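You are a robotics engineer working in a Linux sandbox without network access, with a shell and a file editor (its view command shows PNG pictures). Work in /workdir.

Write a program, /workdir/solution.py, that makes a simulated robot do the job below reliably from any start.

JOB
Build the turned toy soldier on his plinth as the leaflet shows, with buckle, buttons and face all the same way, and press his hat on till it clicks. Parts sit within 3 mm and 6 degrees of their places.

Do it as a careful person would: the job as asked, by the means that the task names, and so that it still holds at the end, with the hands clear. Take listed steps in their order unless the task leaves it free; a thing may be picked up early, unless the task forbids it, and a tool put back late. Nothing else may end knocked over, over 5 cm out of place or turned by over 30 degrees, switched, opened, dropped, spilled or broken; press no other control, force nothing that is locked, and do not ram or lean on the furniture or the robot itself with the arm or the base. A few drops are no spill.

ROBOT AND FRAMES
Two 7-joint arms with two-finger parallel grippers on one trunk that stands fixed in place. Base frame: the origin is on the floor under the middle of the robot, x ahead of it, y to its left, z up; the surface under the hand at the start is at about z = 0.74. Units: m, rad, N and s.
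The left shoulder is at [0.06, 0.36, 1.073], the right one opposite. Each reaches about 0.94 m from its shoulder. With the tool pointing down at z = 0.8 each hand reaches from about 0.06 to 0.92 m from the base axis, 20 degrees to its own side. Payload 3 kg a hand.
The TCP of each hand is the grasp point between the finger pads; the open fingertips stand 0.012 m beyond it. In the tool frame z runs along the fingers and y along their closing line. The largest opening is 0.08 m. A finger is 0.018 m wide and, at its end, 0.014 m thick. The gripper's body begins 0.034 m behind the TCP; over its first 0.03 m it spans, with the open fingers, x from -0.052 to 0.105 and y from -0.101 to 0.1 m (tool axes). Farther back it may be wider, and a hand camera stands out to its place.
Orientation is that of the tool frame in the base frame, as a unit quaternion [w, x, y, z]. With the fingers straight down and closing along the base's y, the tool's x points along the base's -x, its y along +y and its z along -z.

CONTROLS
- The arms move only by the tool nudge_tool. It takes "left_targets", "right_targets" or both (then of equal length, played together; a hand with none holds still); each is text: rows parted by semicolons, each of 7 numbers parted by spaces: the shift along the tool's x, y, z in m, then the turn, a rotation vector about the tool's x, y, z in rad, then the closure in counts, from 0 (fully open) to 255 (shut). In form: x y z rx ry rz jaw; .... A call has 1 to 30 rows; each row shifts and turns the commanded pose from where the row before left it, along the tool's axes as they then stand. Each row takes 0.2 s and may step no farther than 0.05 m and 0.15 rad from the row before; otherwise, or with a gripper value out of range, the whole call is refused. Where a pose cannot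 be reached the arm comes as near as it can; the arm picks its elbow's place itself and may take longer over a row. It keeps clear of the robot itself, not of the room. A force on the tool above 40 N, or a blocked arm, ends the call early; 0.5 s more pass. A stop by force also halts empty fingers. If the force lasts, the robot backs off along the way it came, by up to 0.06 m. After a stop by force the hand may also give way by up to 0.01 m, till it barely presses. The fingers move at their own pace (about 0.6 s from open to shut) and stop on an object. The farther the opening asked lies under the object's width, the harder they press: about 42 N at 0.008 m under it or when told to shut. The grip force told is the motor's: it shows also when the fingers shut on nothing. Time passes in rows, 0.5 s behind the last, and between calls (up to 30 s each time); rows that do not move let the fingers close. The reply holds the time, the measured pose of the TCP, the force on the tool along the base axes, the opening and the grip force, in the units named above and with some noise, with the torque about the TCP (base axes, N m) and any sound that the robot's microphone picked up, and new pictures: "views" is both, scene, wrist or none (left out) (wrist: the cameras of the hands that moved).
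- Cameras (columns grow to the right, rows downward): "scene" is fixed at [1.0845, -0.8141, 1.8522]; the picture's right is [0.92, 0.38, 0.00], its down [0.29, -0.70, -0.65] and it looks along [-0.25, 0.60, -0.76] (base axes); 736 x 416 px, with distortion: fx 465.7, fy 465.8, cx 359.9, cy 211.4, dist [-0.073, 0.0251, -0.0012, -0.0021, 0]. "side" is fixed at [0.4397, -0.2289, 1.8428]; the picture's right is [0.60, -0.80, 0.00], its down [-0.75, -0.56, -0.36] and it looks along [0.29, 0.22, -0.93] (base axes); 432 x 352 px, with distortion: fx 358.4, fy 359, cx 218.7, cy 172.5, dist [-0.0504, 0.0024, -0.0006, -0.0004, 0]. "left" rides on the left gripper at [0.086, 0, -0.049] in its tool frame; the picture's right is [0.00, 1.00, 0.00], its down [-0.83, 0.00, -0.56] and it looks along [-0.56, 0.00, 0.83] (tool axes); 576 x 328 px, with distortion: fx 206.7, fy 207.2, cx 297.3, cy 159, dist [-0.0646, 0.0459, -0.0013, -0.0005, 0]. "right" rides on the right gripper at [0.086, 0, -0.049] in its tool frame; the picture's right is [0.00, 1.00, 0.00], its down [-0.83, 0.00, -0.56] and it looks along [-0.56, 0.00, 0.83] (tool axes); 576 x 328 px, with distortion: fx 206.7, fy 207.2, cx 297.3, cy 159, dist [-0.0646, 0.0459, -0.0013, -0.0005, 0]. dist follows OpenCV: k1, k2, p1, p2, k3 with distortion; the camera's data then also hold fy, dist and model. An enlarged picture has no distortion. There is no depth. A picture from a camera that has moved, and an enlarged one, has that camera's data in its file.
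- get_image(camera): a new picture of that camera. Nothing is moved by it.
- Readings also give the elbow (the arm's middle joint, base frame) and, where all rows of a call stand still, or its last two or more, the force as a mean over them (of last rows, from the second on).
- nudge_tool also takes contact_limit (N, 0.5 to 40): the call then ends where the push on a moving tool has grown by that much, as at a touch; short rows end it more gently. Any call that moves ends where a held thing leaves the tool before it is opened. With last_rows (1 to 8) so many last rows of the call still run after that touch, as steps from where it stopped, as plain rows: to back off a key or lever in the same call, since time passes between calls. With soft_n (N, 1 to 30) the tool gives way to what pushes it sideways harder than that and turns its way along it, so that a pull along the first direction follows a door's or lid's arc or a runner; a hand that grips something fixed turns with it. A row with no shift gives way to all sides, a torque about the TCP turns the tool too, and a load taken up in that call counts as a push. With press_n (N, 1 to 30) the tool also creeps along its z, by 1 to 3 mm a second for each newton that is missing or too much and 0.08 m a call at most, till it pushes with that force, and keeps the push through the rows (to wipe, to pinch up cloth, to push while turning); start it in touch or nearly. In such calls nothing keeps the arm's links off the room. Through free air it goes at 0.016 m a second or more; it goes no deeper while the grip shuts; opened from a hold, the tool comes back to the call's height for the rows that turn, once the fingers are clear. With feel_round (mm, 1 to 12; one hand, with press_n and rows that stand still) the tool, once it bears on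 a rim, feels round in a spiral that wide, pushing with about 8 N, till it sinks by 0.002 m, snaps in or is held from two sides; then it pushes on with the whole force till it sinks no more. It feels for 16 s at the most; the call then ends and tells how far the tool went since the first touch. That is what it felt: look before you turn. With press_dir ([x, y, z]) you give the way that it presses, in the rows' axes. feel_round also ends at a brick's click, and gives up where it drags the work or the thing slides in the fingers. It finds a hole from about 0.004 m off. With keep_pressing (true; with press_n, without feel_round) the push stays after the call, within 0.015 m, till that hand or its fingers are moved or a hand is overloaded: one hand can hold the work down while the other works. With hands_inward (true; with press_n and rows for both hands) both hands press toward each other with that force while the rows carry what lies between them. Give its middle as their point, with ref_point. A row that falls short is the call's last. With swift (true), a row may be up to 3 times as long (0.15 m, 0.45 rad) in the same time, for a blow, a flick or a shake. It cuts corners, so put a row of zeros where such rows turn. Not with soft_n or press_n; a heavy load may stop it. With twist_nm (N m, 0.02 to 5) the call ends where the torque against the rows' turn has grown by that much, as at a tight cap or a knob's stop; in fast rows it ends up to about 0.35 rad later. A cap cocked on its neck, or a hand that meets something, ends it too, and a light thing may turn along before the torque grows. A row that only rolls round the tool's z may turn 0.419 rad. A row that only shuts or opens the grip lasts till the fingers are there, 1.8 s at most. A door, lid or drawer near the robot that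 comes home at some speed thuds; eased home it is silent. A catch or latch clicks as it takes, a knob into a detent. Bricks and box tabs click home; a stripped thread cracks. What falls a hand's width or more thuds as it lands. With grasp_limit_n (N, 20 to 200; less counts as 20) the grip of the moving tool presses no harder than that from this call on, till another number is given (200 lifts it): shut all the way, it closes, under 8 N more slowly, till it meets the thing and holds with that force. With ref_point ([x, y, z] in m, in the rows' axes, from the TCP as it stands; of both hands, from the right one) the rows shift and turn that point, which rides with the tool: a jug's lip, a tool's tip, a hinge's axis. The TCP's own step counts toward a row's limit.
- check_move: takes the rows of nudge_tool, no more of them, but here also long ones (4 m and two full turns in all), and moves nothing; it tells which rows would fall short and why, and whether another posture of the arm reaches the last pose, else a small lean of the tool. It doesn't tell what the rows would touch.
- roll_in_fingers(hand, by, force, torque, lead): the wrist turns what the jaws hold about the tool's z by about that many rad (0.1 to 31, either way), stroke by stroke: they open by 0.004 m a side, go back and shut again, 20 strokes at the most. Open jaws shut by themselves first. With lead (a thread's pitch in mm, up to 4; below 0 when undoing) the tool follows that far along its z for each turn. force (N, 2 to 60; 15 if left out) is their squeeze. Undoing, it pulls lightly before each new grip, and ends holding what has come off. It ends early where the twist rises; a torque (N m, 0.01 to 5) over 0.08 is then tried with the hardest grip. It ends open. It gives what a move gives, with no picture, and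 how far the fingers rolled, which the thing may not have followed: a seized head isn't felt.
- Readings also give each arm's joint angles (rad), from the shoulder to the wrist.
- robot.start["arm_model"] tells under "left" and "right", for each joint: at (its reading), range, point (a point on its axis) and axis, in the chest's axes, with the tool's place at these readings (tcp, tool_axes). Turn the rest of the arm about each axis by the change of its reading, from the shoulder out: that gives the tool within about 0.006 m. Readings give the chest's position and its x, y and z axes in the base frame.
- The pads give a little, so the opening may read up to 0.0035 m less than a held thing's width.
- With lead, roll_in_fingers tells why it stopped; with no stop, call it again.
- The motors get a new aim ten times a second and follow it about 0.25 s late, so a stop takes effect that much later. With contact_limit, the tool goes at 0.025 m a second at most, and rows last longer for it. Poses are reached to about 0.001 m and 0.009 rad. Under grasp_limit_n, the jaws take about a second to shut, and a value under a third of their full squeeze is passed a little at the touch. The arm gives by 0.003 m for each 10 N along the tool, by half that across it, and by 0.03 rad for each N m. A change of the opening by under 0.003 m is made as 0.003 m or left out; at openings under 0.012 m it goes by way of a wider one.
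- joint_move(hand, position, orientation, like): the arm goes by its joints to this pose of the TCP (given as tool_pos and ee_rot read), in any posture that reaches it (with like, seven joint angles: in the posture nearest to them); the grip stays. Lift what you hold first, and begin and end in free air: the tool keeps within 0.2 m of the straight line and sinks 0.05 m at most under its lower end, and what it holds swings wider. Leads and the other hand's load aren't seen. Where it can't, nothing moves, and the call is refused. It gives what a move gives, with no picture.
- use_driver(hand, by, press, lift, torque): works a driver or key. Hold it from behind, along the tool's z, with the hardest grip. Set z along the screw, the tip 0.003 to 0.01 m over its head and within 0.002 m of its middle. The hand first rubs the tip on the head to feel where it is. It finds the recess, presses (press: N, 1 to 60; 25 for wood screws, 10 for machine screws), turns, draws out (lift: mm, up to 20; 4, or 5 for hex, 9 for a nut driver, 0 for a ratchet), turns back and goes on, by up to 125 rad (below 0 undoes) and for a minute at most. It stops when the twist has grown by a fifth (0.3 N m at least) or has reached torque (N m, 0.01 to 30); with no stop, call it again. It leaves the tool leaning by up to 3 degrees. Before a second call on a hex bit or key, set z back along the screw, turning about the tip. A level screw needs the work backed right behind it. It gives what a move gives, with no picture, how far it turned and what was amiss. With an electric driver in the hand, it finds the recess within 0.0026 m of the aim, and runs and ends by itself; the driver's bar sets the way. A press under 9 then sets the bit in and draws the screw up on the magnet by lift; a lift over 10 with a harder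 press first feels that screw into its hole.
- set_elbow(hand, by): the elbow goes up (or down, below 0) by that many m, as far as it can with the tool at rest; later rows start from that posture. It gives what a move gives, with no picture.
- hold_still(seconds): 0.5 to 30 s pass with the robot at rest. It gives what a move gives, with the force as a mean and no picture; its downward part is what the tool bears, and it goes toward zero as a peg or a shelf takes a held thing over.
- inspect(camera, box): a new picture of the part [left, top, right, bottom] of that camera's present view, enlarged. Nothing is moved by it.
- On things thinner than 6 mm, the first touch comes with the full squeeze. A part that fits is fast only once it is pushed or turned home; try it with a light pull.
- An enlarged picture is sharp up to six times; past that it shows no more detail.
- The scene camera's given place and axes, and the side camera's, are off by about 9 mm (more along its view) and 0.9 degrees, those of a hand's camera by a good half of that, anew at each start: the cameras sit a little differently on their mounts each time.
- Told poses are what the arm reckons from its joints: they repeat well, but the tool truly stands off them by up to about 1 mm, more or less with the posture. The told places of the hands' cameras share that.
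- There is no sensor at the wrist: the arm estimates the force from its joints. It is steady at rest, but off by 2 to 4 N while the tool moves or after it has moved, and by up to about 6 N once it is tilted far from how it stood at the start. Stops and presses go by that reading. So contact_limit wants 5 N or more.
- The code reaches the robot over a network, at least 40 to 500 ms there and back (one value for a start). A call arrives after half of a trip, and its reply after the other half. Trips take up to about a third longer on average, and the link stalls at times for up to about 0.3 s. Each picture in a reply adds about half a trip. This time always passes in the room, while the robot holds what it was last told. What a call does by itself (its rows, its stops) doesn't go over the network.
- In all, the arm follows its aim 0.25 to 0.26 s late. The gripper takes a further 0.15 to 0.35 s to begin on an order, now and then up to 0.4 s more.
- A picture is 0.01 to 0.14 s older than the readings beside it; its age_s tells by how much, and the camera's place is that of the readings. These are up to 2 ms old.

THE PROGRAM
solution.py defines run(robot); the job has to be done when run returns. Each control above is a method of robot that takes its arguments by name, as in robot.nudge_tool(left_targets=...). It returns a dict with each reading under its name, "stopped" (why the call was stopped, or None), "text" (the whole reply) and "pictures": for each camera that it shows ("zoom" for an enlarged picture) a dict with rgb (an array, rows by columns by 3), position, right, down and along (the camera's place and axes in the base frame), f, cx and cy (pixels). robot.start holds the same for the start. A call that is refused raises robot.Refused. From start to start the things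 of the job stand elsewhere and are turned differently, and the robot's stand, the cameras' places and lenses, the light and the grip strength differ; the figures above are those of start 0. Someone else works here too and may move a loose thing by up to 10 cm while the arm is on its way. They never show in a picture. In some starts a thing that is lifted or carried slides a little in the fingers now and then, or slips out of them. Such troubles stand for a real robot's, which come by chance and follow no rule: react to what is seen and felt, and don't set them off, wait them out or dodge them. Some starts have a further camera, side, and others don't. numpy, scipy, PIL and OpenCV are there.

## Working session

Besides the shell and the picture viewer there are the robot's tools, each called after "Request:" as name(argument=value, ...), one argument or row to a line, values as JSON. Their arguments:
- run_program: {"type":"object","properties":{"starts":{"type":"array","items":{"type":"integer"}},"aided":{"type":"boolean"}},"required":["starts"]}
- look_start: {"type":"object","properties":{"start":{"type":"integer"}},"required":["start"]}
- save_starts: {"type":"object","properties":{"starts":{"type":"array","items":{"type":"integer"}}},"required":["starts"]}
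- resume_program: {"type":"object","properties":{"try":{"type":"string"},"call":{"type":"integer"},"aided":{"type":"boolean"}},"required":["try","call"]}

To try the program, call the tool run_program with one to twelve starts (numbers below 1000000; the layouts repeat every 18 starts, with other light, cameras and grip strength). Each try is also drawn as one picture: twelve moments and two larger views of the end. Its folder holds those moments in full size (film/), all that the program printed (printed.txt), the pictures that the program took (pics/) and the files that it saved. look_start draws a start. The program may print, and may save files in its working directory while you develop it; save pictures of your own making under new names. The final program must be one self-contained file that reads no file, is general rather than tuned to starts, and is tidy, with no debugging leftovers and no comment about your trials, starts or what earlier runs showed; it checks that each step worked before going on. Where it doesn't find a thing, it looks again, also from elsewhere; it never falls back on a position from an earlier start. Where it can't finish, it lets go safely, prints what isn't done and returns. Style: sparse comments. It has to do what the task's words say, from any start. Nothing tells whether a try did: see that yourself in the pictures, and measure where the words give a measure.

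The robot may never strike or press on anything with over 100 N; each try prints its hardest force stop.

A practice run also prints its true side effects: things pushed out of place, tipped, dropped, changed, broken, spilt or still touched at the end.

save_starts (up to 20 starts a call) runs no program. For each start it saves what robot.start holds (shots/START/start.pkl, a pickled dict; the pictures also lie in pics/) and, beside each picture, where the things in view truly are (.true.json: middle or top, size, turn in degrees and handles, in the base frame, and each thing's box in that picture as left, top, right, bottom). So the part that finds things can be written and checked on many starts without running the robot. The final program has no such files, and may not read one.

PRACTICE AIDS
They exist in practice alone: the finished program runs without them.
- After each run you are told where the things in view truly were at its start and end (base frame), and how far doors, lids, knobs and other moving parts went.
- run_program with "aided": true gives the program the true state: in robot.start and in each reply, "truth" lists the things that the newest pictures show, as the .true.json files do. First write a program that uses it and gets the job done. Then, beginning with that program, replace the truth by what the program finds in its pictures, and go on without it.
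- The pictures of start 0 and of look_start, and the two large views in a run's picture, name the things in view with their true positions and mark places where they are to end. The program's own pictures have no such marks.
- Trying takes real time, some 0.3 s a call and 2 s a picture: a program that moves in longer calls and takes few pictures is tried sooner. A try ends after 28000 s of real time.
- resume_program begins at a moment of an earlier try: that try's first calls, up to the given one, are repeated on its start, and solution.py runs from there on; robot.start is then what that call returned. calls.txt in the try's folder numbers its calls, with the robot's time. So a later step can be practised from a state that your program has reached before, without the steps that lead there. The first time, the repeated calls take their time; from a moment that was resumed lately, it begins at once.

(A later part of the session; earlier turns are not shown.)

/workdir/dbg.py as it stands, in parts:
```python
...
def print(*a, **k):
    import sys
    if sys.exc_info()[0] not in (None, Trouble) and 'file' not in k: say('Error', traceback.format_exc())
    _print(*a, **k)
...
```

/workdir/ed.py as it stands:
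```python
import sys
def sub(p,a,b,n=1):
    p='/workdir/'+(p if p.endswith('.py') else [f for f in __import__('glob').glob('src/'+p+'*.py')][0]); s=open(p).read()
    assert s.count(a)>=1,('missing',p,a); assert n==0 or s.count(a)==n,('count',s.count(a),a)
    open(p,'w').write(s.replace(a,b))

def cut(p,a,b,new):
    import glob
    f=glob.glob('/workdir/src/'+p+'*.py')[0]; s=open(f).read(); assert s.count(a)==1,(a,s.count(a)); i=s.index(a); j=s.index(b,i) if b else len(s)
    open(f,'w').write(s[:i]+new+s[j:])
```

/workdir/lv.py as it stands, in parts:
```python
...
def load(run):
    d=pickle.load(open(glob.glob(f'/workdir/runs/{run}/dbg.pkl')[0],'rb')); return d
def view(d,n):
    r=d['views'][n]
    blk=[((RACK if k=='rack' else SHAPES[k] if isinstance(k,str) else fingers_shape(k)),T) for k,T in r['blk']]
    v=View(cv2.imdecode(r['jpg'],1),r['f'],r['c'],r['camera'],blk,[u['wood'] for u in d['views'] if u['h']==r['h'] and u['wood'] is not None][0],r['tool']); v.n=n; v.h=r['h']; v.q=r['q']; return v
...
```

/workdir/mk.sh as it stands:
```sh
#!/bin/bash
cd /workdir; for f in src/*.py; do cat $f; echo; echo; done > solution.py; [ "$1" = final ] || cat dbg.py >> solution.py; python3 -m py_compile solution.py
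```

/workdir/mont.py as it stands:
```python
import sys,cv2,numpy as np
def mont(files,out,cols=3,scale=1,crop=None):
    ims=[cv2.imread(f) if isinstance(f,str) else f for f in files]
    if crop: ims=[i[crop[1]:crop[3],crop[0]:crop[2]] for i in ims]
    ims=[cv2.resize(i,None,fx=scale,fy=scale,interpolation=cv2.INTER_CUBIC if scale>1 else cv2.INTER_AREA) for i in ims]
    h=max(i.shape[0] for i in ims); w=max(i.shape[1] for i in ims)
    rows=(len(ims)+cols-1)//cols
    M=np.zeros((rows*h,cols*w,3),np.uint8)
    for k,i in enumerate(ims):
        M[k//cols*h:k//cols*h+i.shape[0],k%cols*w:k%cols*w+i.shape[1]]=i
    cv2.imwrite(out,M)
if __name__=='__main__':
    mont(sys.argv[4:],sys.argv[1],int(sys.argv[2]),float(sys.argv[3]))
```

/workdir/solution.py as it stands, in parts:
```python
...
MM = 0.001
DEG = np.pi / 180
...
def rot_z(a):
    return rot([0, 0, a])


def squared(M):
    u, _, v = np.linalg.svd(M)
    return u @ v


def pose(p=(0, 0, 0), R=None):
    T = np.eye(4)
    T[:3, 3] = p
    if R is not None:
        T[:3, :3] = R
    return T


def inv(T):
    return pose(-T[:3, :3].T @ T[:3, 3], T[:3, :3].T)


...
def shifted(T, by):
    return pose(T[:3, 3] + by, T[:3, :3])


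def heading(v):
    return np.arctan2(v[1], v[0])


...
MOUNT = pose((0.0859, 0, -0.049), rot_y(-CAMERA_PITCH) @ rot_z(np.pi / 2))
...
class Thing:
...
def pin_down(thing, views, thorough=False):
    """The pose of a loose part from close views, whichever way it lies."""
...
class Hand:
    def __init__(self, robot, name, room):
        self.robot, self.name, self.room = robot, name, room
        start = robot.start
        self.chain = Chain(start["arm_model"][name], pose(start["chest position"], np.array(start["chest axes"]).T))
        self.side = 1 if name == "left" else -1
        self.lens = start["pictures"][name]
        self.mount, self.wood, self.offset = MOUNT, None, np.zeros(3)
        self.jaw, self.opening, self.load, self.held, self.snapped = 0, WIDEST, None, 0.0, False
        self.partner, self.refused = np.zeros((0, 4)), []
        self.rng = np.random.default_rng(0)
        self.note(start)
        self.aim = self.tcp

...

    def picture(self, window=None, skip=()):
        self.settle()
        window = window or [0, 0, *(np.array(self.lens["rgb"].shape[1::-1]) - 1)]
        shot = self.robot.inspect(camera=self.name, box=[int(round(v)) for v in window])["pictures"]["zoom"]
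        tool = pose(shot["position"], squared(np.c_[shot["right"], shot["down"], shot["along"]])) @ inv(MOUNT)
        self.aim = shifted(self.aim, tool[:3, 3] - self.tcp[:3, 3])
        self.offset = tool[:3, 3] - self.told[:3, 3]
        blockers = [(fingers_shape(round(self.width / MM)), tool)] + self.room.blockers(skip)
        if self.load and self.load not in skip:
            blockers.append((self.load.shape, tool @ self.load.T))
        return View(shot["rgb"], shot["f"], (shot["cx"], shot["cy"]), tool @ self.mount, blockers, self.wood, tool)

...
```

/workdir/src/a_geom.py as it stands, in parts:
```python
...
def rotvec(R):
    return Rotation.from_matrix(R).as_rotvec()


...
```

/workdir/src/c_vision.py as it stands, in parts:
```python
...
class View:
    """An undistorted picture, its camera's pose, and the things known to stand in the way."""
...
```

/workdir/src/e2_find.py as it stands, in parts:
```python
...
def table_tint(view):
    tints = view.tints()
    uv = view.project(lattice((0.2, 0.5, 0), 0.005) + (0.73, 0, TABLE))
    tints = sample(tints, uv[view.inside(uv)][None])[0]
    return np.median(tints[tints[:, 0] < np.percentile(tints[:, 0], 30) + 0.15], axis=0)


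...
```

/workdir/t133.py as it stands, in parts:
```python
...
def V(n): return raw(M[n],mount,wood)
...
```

```bash
cd /workdir && cat > /tmp/e.py <<'E'
from ed import *
sub('f_hand','''        self.partner, self.refused = np.zeros((0, 4)), []
''','''        self.partner, self.refused = np.zeros((0, 4)), []
        self.differences = np.diag([0.15, 0.15, 0.5, 0.5, 0.5, 0, 0])
''')
sub('f_hand','''    def picture(self, window=None, skip=()):
''','''    def tool_behind(self, camera):
        """The tool's pose from the camera's told pose, which may be set forward along its view.

        The two readings differ by one step fixed in the room and one fixed in the camera; all pictures so far tell them apart."""
        tool = camera @ inv(MOUNT)
        self.differences = np.r_[self.differences, np.c_[np.eye(3), camera[:3, :3], tool[:3, 3] - self.told[:3, 3]]]
        forward = np.linalg.lstsq(self.differences[:, :6], self.differences[:, 6], rcond=None)[0][5]
        return shifted(tool, -forward * camera[:3, 2])

    def picture(self, window=None, skip=()):
''')
sub('f_hand','''        tool = pose(shot["position"], squared(np.c_[shot["right"], shot["down"], shot["along"]])) @ inv(MOUNT)
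''','''        tool = self.tool_behind(pose(shot["position"], squared(np.c_[shot["right"], shot["down"], shot["along"]])))
''')
E
python3 - < /tmp/e.py && ./mk.sh && awk 'length>130' solution.py | head -3 | cut -c1-150; awk 'length>130' src/*.py; python3 -c "import solution; print('ok')"; cat > /tmp/e.py <<'E'
from t133 import *
for sh in (0,3.4,5.3):
    th=Thing('head',pose((.606,-.227,.749),rot_z(-100*DEG))); views=[]
    for n in (623,627,633):
        v=V(n); v.camera=shifted(v.camera,-sh*MM*v.camera[:3,2]); views.append(v); f=pin_down(th,views); th.T=f.T
        print(sh,n,round(f.score,2),f.middle*1e3,heading(f.T[:3,0])/DEG)
E
python3 - < /tmp/e.py
```

```text
        n = [k for k, s in SHAPES.items() if s is sh] or (['rack'] if sh is RACK else [round(2e3 * (abs(sh.solids[0].frame[1, 3]) - 0.007))])
    v.n = len(VIEWS); ALL[:] = ALL[-6:] + [v]; VIEWS.append(dict(jpg=cv2.imencode('.png', v.rgb)[1], f=v.f, c=v.centre, camera=v.camera, tool=v.tool, 
        if any(w in line.lower() for w in ('click', 'thud', 'sound', 'heard', 'short')) and CLOCK[0] > 0: say('  TEXT', line[:200])
ok
0 623 0.53 [ 605.95 -225.06  770.77] -122.36162131544039
0 627 0.29 [ 605.48 -225.29  771.1 ] -122.61297566165655
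0 633 0.24 [ 604.28 -225.37  773.33] -124.69912627014024
3.4 623 0.53 [ 604.04 -225.08  773.57] -122.61019786802558
3.4 627 0.49 [ 603.04 -224.92  774.2 ] -122.77767673007584
3.4 633 0.52 [ 603.27 -225.24  774.2 ] -122.68218112656989
5.3 623 0.53 [ 602.96 -225.09  775.14] -122.39899713562602
5.3 627 0.5 [ 602.98 -225.11  775.2 ] -122.46485323684882
5.3 633 0.53 [ 603.   -225.05  775.07] -122.46301568760958
```

Request:
run_program(
  starts=[133,8],
  aided=false,
)

```text
start 133: the program ran to its end; ended at 1451 s after 815 calls; force stops 0; side effects: none; picture: runs/038_start133/film.png
truly, at the start (base frame, m): dowelled plinth middle [0.672, -0.037, 0.787], turned -156.0 degrees; boot middle [0.575, 0.382, 0.753], turned 3.0 degrees; trouser leg middle [0.644, 0.297, 0.766], turned -121.0 degrees; boot middle [0.757, 0.414, 0.751], turned 167.0 degrees; trouser leg middle [0.752, 0.309, 0.766], turned -108.0 degrees; coat skirt middle [0.607, 0.217, 0.767], turned -168.0 degrees; belt middle [0.682, 0.396, 0.752], turned -82.0 degrees; buttoned chest middle [0.85, 0.11, 0.771], turned -140.0 degrees; shoulder yoke middle [0.863, 0.301, 0.76], turned -178.0 degrees; arm middle [0.908, -0.303, 0.748], turned 140.0 degrees; arm middle [0.828, -0.185, 0.757], turned -71.0 degrees; painted head middle [0.609, -0.226, 0.774], turned -123.0 degrees; hat brim middle [0.665, -0.393, 0.759], turned -90.0 degrees; plume middle [0.801, -0.461, 0.759], turned 161.0 degrees; tall hat middle [0.778, -0.362, 0.766], turned 97.0 degrees; soldier head board middle [0.74, -0.308, 0.758], turned -90.0 degrees
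truly, at the end (base frame, m): dowelled plinth middle [0.672, -0.037, 0.787], turned -156.0 degrees; boot middle [0.659, -0.043, 0.775], turned -152.0 degrees; trouser leg middle [0.659, -0.043, 0.805], turned -124.0 degrees; boot middle [0.684, -0.032, 0.775], turned 47.0 degrees; trouser leg middle [0.684, -0.032, 0.805], turned -150.0 degrees; coat skirt middle [0.672, -0.037, 0.841], turned -156.0 degrees; belt middle [0.671, -0.037, 0.844], turned -156.0 degrees; buttoned chest middle [0.671, -0.037, 0.874], turned -156.0 degrees; shoulder yoke middle [0.671, -0.037, 0.902], turned -157.0 degrees; arm middle [0.704, -0.022, 0.876], turned -141.0 degrees; arm middle [0.638, -0.052, 0.876], turned -171.0 degrees; painted head middle [0.67, -0.037, 0.925], turned -157.0 degrees; hat brim middle [0.67, -0.038, 0.936], turned -29.0 degrees; plume middle [0.671, -0.038, 0.98], turned 169.0 degrees; tall hat middle [0.67, -0.037, 0.956], turned 118.0 degrees
Looking again: the leg has moved
done 14 clock 1451 real 1632 cpu 228 views 208

start 8: the program ran to its end; ended at 1256 s after 826 calls; force stops 0; side effects: none; picture: runs/038_start8/film.png
truly, at the start (base frame, m): dowelled plinth middle [0.646, 0.037, 0.787], turned 161.0 degrees; boot middle [0.567, 0.331, 0.753], turned 170.0 degrees; trouser leg middle [0.627, 0.475, 0.757], turned 178.0 degrees; boot middle [0.78, 0.455, 0.751], turned -178.0 degrees; trouser leg middle [0.747, 0.453, 0.751], turned -2.0 degrees; coat skirt middle [0.758, 0.189, 0.768], turned 19.0 degrees; belt middle [0.646, 0.313, 0.753], turned 140.0 degrees; buttoned chest middle [0.857, 0.16, 0.772], turned 67.0 degrees; shoulder yoke middle [0.865, 0.413, 0.76], turned -177.0 degrees; arm middle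 [0.882, -0.217, 0.754], turned 105.0 degrees; arm middle [0.887, -0.35, 0.756], turned -57.0 degrees; painted head middle [0.675, -0.189, 0.774], turned -170.0 degrees; hat brim middle [0.684, -0.38, 0.759], turned -78.0 degrees; plume middle [0.73, -0.268, 0.768], turned -149.0 degrees; tall hat middle [0.654, -0.312, 0.766], turned 7.0 degrees; soldier body board middle [0.761, 0.301, 0.744], turned -93.0 degrees
truly, at the end (base frame, m): dowelled plinth middle [0.648, 0.036, 0.787], turned 161.0 degrees; boot middle [0.66, 0.032, 0.775], turned -140.0 degrees; trouser leg middle [0.635, 0.041, 0.805], turned -90.0 degrees; boot middle [0.635, 0.041, 0.775], turned 96.0 degrees; trouser leg middle [0.66, 0.032, 0.805], turned 17.0 degrees; coat skirt middle [0.648, 0.037, 0.841], turned -20.0 degrees; belt middle [0.648, 0.037, 0.844], turned -20.0 degrees; buttoned chest middle [0.648, 0.037, 0.874], turned -20.0 degrees; shoulder yoke middle [0.648, 0.037, 0.902], turned 159.0 degrees; arm middle [0.614, 0.049, 0.876], turned 180.0 degrees; arm middle [0.682, 0.024, 0.876], turned -126.0 degrees; painted head middle [0.648, 0.036, 0.925], turned -22.0 degrees; hat brim middle [0.648, 0.036, 0.936], turned -60.0 degrees; plume middle [0.648, 0.036, 0.98], turned -96.0 degrees; tall hat middle [0.648, 0.036, 0.956], turned 33.0 degrees
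done 14 clock 1256 real 1458 cpu 233 views 197
```

Request:
save_starts(
  starts=[5000,5001,5002,5003,5004,5005,5006,5007,5008,5009,5010,5011,5012,5013,5014,5015,5016,5017,5018,5019],
)

```text
shots/5000: start.pkl, pics/000_scene.true.json, pics/000_right.true.json, pics/000_left.true.json, pics/000_side.true.json
shots/5001: start.pkl, pics/000_scene.true.json, pics/000_right.true.json, pics/000_left.true.json, pics/000_side.true.json
shots/5002: start.pkl, pics/000_scene.true.json, pics/000_right.true.json, pics/000_left.true.json, pics/000_side.true.json
shots/5003: start.pkl, pics/000_scene.true.json, pics/000_right.true.json, pics/000_left.true.json, pics/000_side.true.json
shots/5004: start.pkl, pics/000_scene.true.json, pics/000_right.true.json, pics/000_left.true.json, pics/000_side.true.json
shots/5005: start.pkl, pics/000_scene.true.json, pics/000_right.true.json, pics/000_left.true.json, pics/000_side.true.json
shots/5006: start.pkl, pics/000_scene.true.json, pics/000_right.true.json, pics/000_left.true.json, pics/000_side.true.json
shots/5007: start.pkl, pics/000_scene.true.json, pics/000_right.true.json, pics/000_left.true.json, pics/000_side.true.json
shots/5008: start.pkl, pics/000_scene.true.json, pics/000_right.true.json, pics/000_left.true.json, pics/000_side.true.json
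shots/5009: start.pkl, pics/000_scene.true.json, pics/000_right.true.json, pics/000_left.true.json, pics/000_side.true.json
shots/5010: start.pkl, pics/000_scene.true.json, pics/000_right.true.json, pics/000_left.true.json, pics/000_side.true.json
shots/5011: start.pkl, pics/000_scene.true.json, pics/000_right.true.json, pics/000_left.true.json, pics/000_side.true.json
shots/5012: start.pkl, pics/000_scene.true.json, pics/000_right.true.json, pics/000_left.true.json, pics/000_side.true.json
shots/5013: start.pkl, pics/000_scene.true.json, pics/000_right.true.json, pics/000_left.true.json, pics/000_side.true.json
shots/5014: start.pkl, pics/000_scene.true.json, pics/000_right.true.json, pics/000_left.true.json, pics/000_side.true.json
shots/5015: start.pkl, pics/000_scene.true.json, pics/000_right.true.json, pics/000_left.true.json, pics/000_side.true.json
shots/5016: start.pkl, pics/000_scene.true.json, pics/000_right.true.json, pics/000_left.true.json, pics/000_side.true.json
shots/5017: start.pkl, pics/000_scene.true.json, pics/000_right.true.json, pics/000_left.true.json, pics/000_side.true.json
shots/5018: start.pkl, pics/000_scene.true.json, pics/000_right.true.json, pics/000_left.true.json, pics/000_side.true.json
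shots/5019: start.pkl, pics/000_scene.true.json, pics/000_right.true.json, pics/000_left.true.json, pics/000_side.true.json
```

Request:
save_starts(
  starts=[5020,5021,5022,5023,5024,5025,5026,5027,5028,5029,5030,5031,5032,5033,5034,5035,5036,5037,5038,5039],
)

```text
shots/5020: start.pkl, pics/000_scene.true.json, pics/000_right.true.json, pics/000_left.true.json, pics/000_side.true.json
shots/5021: start.pkl, pics/000_scene.true.json, pics/000_right.true.json, pics/000_left.true.json, pics/000_side.true.json
shots/5022: start.pkl, pics/000_scene.true.json, pics/000_right.true.json, pics/000_left.true.json, pics/000_side.true.json
shots/5023: start.pkl, pics/000_scene.true.json, pics/000_right.true.json, pics/000_left.true.json, pics/000_side.true.json
shots/5024: start.pkl, pics/000_scene.true.json, pics/000_right.true.json, pics/000_left.true.json, pics/000_side.true.json
shots/5025: start.pkl, pics/000_scene.true.json, pics/000_right.true.json, pics/000_left.true.json, pics/000_side.true.json
shots/5026: start.pkl, pics/000_scene.true.json, pics/000_right.true.json, pics/000_left.true.json, pics/000_side.true.json
shots/5027: start.pkl, pics/000_scene.true.json, pics/000_right.true.json, pics/000_left.true.json, pics/000_side.true.json
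shots/5028: start.pkl, pics/000_scene.true.json, pics/000_right.true.json, pics/000_left.true.json, pics/000_side.true.json
shots/5029: start.pkl, pics/000_scene.true.json, pics/000_right.true.json, pics/000_left.true.json, pics/000_side.true.json
shots/5030: start.pkl, pics/000_scene.true.json, pics/000_right.true.json, pics/000_left.true.json, pics/000_side.true.json
shots/5031: start.pkl, pics/000_scene.true.json, pics/000_right.true.json, pics/000_left.true.json, pics/000_side.true.json
shots/5032: start.pkl, pics/000_scene.true.json, pics/000_right.true.json, pics/000_left.true.json, pics/000_side.true.json
shots/5033: start.pkl, pics/000_scene.true.json, pics/000_right.true.json, pics/000_left.true.json, pics/000_side.true.json
shots/5034: start.pkl, pics/000_scene.true.json, pics/000_right.true.json, pics/000_left.true.json, pics/000_side.true.json
shots/5035: start.pkl, pics/000_scene.true.json, pics/000_right.true.json, pics/000_left.true.json, pics/000_side.true.json
shots/5036: start.pkl, pics/000_scene.true.json, pics/000_right.true.json, pics/000_left.true.json, pics/000_side.true.json
shots/5037: start.pkl, pics/000_scene.true.json, pics/000_right.true.json, pics/000_left.true.json, pics/000_side.true.json
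shots/5038: start.pkl, pics/000_scene.true.json, pics/000_right.true.json, pics/000_left.true.json, pics/000_side.true.json
shots/5039: start.pkl, pics/000_scene.true.json, pics/000_right.true.json, pics/000_left.true.json, pics/000_side.true.json
```

Request:
save_starts(
  starts=[5040,5041,5042,5043,5044,5045,5046,5047,5048,5049,5050,5051,5052,5053,5054,5055,5056,5057,5058,5059],
)

```text
shots/5040: start.pkl, pics/000_scene.true.json, pics/000_right.true.json, pics/000_left.true.json, pics/000_side.true.json
shots/5041: start.pkl, pics/000_scene.true.json, pics/000_right.true.json, pics/000_left.true.json, pics/000_side.true.json
shots/5042: start.pkl, pics/000_scene.true.json, pics/000_right.true.json, pics/000_left.true.json, pics/000_side.true.json
shots/5043: start.pkl, pics/000_scene.true.json, pics/000_right.true.json, pics/000_left.true.json, pics/000_side.true.json
shots/5044: start.pkl, pics/000_scene.true.json, pics/000_right.true.json, pics/000_left.true.json, pics/000_side.true.json
shots/5045: start.pkl, pics/000_scene.true.json, pics/000_right.true.json, pics/000_left.true.json, pics/000_side.true.json
shots/5046: start.pkl, pics/000_scene.true.json, pics/000_right.true.json, pics/000_left.true.json, pics/000_side.true.json
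shots/5047: start.pkl, pics/000_scene.true.json, pics/000_right.true.json, pics/000_left.true.json, pics/000_side.true.json
shots/5048: start.pkl, pics/000_scene.true.json, pics/000_right.true.json, pics/000_left.true.json, pics/000_side.true.json
shots/5049: start.pkl, pics/000_scene.true.json, pics/000_right.true.json, pics/000_left.true.json, pics/000_side.true.json
shots/5050: start.pkl, pics/000_scene.true.json, pics/000_right.true.json, pics/000_left.true.json, pics/000_side.true.json
shots/5051: start.pkl, pics/000_scene.true.json, pics/000_right.true.json, pics/000_left.true.json, pics/000_side.true.json
shots/5052: start.pkl, pics/000_scene.true.json, pics/000_right.true.json, pics/000_left.true.json, pics/000_side.true.json
shots/5053: start.pkl, pics/000_scene.true.json, pics/000_right.true.json, pics/000_left.true.json, pics/000_side.true.json
shots/5054: start.pkl, pics/000_scene.true.json, pics/000_right.true.json, pics/000_left.true.json, pics/000_side.true.json
shots/5055: start.pkl, pics/000_scene.true.json, pics/000_right.true.json, pics/000_left.true.json, pics/000_side.true.json
shots/5056: start.pkl, pics/000_scene.true.json, pics/000_right.true.json, pics/000_left.true.json, pics/000_side.true.json
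shots/5057: start.pkl, pics/000_scene.true.json, pics/000_right.true.json, pics/000_left.true.json, pics/000_side.true.json
shots/5058: start.pkl, pics/000_scene.true.json, pics/000_right.true.json, pics/000_left.true.json, pics/000_side.true.json
shots/5059: start.pkl, pics/000_scene.true.json, pics/000_right.true.json, pics/000_left.true.json, pics/000_side.true.json
```

Request:
save_starts(
  starts=[5060,5061,5062,5063,5064,5065,5066,5067,5068,5069,5070,5071,5072,5073,5074,5075,5076,5077,5078,5079],
)

```text
shots/5060: start.pkl, pics/000_scene.true.json, pics/000_right.true.json, pics/000_left.true.json, pics/000_side.true.json
shots/5061: start.pkl, pics/000_scene.true.json, pics/000_right.true.json, pics/000_left.true.json, pics/000_side.true.json
shots/5062: start.pkl, pics/000_scene.true.json, pics/000_right.true.json, pics/000_left.true.json, pics/000_side.true.json
shots/5063: start.pkl, pics/000_scene.true.json, pics/000_right.true.json, pics/000_left.true.json, pics/000_side.true.json
shots/5064: start.pkl, pics/000_scene.true.json, pics/000_right.true.json, pics/000_left.true.json, pics/000_side.true.json
shots/5065: start.pkl, pics/000_scene.true.json, pics/000_right.true.json, pics/000_left.true.json, pics/000_side.true.json
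shots/5066: start.pkl, pics/000_scene.true.json, pics/000_right.true.json, pics/000_left.true.json, pics/000_side.true.json
shots/5067: start.pkl, pics/000_scene.true.json, pics/000_right.true.json, pics/000_left.true.json, pics/000_side.true.json
shots/5068: start.pkl, pics/000_scene.true.json, pics/000_right.true.json, pics/000_left.true.json, pics/000_side.true.json
shots/5069: start.pkl, pics/000_scene.true.json, pics/000_right.true.json, pics/000_left.true.json, pics/000_side.true.json
shots/5070: start.pkl, pics/000_scene.true.json, pics/000_right.true.json, pics/000_left.true.json, pics/000_side.true.json
shots/5071: start.pkl, pics/000_scene.true.json, pics/000_right.true.json, pics/000_left.true.json, pics/000_side.true.json
shots/5072: start.pkl, pics/000_scene.true.json, pics/000_right.true.json, pics/000_left.true.json, pics/000_side.true.json
shots/5073: start.pkl, pics/000_scene.true.json, pics/000_right.true.json, pics/000_left.true.json, pics/000_side.true.json
shots/5074: start.pkl, pics/000_scene.true.json, pics/000_right.true.json, pics/000_left.true.json, pics/000_side.true.json
shots/5075: start.pkl, pics/000_scene.true.json, pics/000_right.true.json, pics/000_left.true.json, pics/000_side.true.json
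shots/5076: start.pkl, pics/000_scene.true.json, pics/000_right.true.json, pics/000_left.true.json, pics/000_side.true.json
shots/5077: start.pkl, pics/000_scene.true.json, pics/000_right.true.json, pics/000_left.true.json, pics/000_side.true.json
shots/5078: start.pkl, pics/000_scene.true.json, pics/000_right.true.json, pics/000_left.true.json, pics/000_side.true.json
shots/5079: start.pkl, pics/000_scene.true.json, pics/000_right.true.json, pics/000_left.true.json, pics/000_side.true.json
```

Request:
save_starts(
  starts=[5080,5081,5082,5083,5084,5085,5086,5087,5088,5089,5090,5091,5092,5093,5094,5095,5096,5097,5098,5099],
)

```text
shots/5080: start.pkl, pics/000_scene.true.json, pics/000_right.true.json, pics/000_left.true.json, pics/000_side.true.json
shots/5081: start.pkl, pics/000_scene.true.json, pics/000_right.true.json, pics/000_left.true.json, pics/000_side.true.json
shots/5082: start.pkl, pics/000_scene.true.json, pics/000_right.true.json, pics/000_left.true.json, pics/000_side.true.json
shots/5083: start.pkl, pics/000_scene.true.json, pics/000_right.true.json, pics/000_left.true.json, pics/000_side.true.json
shots/5084: start.pkl, pics/000_scene.true.json, pics/000_right.true.json, pics/000_left.true.json, pics/000_side.true.json
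shots/5085: start.pkl, pics/000_scene.true.json, pics/000_right.true.json, pics/000_left.true.json, pics/000_side.true.json
shots/5086: start.pkl, pics/000_scene.true.json, pics/000_right.true.json, pics/000_left.true.json, pics/000_side.true.json
shots/5087: start.pkl, pics/000_scene.true.json, pics/000_right.true.json, pics/000_left.true.json, pics/000_side.true.json
shots/5088: start.pkl, pics/000_scene.true.json, pics/000_right.true.json, pics/000_left.true.json, pics/000_side.true.json
shots/5089: start.pkl, pics/000_scene.true.json, pics/000_right.true.json, pics/000_left.true.json, pics/000_side.true.json
shots/5090: start.pkl, pics/000_scene.true.json, pics/000_right.true.json, pics/000_left.true.json, pics/000_side.true.json
shots/5091: start.pkl, pics/000_scene.true.json, pics/000_right.true.json, pics/000_left.true.json, pics/000_side.true.json
shots/5092: start.pkl, pics/000_scene.true.json, pics/000_right.true.json, pics/000_left.true.json, pics/000_side.true.json
shots/5093: start.pkl, pics/000_scene.true.json, pics/000_right.true.json, pics/000_left.true.json, pics/000_side.true.json
shots/5094: start.pkl, pics/000_scene.true.json, pics/000_right.true.json, pics/000_left.true.json, pics/000_side.true.json
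shots/5095: start.pkl, pics/000_scene.true.json, pics/000_right.true.json, pics/000_left.true.json, pics/000_side.true.json
shots/5096: start.pkl, pics/000_scene.true.json, pics/000_right.true.json, pics/000_left.true.json, pics/000_side.true.json
shots/5097: start.pkl, pics/000_scene.true.json, pics/000_right.true.json, pics/000_left.true.json, pics/000_side.true.json
shots/5098: start.pkl, pics/000_scene.true.json, pics/000_right.true.json, pics/000_left.true.json, pics/000_side.true.json
shots/5099: start.pkl, pics/000_scene.true.json, pics/000_right.true.json, pics/000_left.true.json, pics/000_side.true.json
```

```bash
cd /workdir && ls shots | wc -l && cat > t_scan.py <<'E'
from dev import *
rows=[]
for s in sorted(int(os.path.basename(d)) for d in glob.glob('shots/*')):
    st=pickle.load(open(f'shots/{s}/start.pkl','rb'))
    for h in ('left','right'):
        w,x,y,z=st[h+'_ee_rot']; told=pose(st[h+'_tool_pos'],Rotation.from_quat([x,y,z,w]).as_matrix())
        p=st['pictures'][h]; cam=pose(p['position'],squared(np.c_[p['right'],p['down'],p['along']]))
        d=inv(MOUNT)@inv(told)@cam
        v=View(p['rgb'],p['f'],(p['cx'],p['cy']),cam)
        try: t=table_tint(v)
        except Exception: t=np.full(3,np.nan)
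        g=p['rgb'].astype(np.float32).mean(2); lap=cv2.Laplacian(g,-1)
        noise=np.median(abs(lap))/np.exp(t[2])*100
        gr=np.hypot(cv2.Sobel(g,-1,1,0),cv2.Sobel(g,-1,0,1)); g2=cv2.GaussianBlur(g,(0,0),1.5); gr2=np.hypot(cv2.Sobel(g2,-1,1,0),cv2.Sobel(g2,-1,0,1))
        sharp=np.percentile(gr,99.5)/np.percentile(gr2,99.5)
        rows.append((s,h[0],*(d[:3,3]*1e3),np.linalg.norm(rotvec(d[:3,:3]))/DEG,p['f'],p['cx'],p['cy'],p['rgb'].shape[1],*t,noise,sharp,(p['rgb'].max(2)>=253).mean()*100,*st['chest position'],st[h+'_width']))
names='dx dy dz rot f cx cy w cool pink bright noise sharp sat chx chy chz width'.split()
A=np.array([r[2:] for r in rows],float)
for k,n in enumerate(names):
    o=np.argsort(A[:,k]); o=o[np.isfinite(A[o,k])]
    f=lambda i:f'{rows[i][0]}{rows[i][1]}:{A[i,k]:.3g}'
    print(f'{n:7s} med {np.nanmedian(A[:,k]):.3g} | low',*map(f,o[:4]),'| high',*map(f,o[::-1][:6]))
E
python3 t_scan.py; grep -n "tool_behind" src/*.py
```

```text
141
dx      med -0.187 | low 2r:-1.4 5007r:-1.3 5038r:-1.3 5037r:-1.2 | high 5011r:1.4 5005r:1.4 5012r:1.2 125l:1.17 5083r:1.1 136r:1.1
dy      med -0.147 | low 5088r:-1.56 0l:-1.5 5003l:-1.47 5043r:-1.42 | high 5013r:1.03 59r:1.02 7r:0.992 5031r:0.965 1r:0.965 5016r:0.948
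dz      med 0.204 | low 5014r:-0.841 5073r:-0.841 5052r:-0.79 11r:-0.725 | high 5075l:5.98 133r:5.41 8r:3.5 5068r:2.45 6l:1.85 5075r:1.34
rot     med 0.105 | low 5098l:0.0241 5013l:0.028 5069r:0.029 5025r:0.0299 | high 5060l:0.237 5052r:0.228 4l:0.226 132r:0.216 5l:0.215 5014l:0.207
f       med 207 | low 0l:207 0r:207 1l:207 1r:207 | high 5099r:207 5099l:207 5098r:207 5098l:207 5097r:207 5097l:207
cx      med 297 | low 0l:297 0r:297 1l:297 1r:297 | high 5099r:297 5099l:297 5098r:297 5098l:297 5097r:297 5097l:297
cy      med 159 | low 0l:159 0r:159 1l:159 1r:159 | high 5099r:159 5099l:159 5098r:159 5098l:159 5097r:159 5097l:159
w       med 576 | low 0l:576 0r:576 1l:576 1r:576 | high 5099r:576 5099l:576 5098r:576 5098l:576 5097r:576 5097l:576
cool    med -0.571 | low 5088r:-0.871 5049l:-0.835 133l:-0.742 5081l:-0.74 | high 78r:-0.269 5014l:-0.387 5036r:-0.417 121r:-0.423 5014r:-0.425 5044r:-0.426
pink    med -0.159 | low 5028l:-0.258 5017r:-0.22 5017l:-0.219 5040l:-0.217 | high 5036r:-0.0696 5076l:-0.084 5048r:-0.0855 5088r:-0.0902 5058r:-0.0942 5005l:-0.1
bright  med 4.85 | low 5050l:4.45 5056l:4.48 124l:4.48 5018l:4.49 | high 128r:5.28 5046r:5.26 5075l:5.25 59r:5.21 8l:5.2 5058r:5.2
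noise   med 2.33 | low 5051r:0.991 5075l:1.05 5058r:1.11 5061l:1.12 | high 5028l:5.14 5045l:5.02 62l:4.67 5074l:4.45 5008l:4.42 5054r:4.39
sharp   med 1.6 | low 5094r:1.37 130l:1.41 5097r:1.41 5035l:1.42 | high 5040r:1.88 8l:1.86 5068r:1.86 5046r:1.83 5080l:1.83 5049r:1.81
sat     med 0 | low 5083l:0 5083r:0 5084l:0 0l:0 | high 128r:11 134r:9.96 59r:8.34 5046r:7.6 8l:6.98 131l:6.77
chx     med 0 | low 133r:-0.0003 133l:-0.0003 0l:-0.0002 0r:-0.0002 | high 5047l:0.0002 5047r:0.0002 128r:0.0002 128l:0.0002 5072r:0.0002 5072l:0.0002
chy     med 0 | low 130r:-0.0002 130l:-0.0002 5051r:-0.0002 5051l:-0.0002 | high 9l:0.0003 9r:0.0003 3r:0.0002 3l:0.0002 5096l:0.0002 5096r:0.0002
chz     med 1.07 | low 78r:1.07 78l:1.07 5060l:1.07 5060r:1.07 | high 5l:1.07 5r:1.07 5006r:1.07 5006l:1.07 125r:1.07 125l:1.07
width   med 0.08 | low 5094r:0.0799 5094l:0.0799 1l:0.0799 1r:0.0799 | high 5082l:0.0802 5082r:0.0802 6r:0.0802 6l:0.0802 5039l:0.0802 5039r:0.0802
src/f_hand.py:270:    def tool_behind(self, camera):
src/f_hand.py:283:        tool = self.tool_behind(pose(shot["position"], squared(np.c_[shot["right"], shot["down"], shot["along"]])))
```

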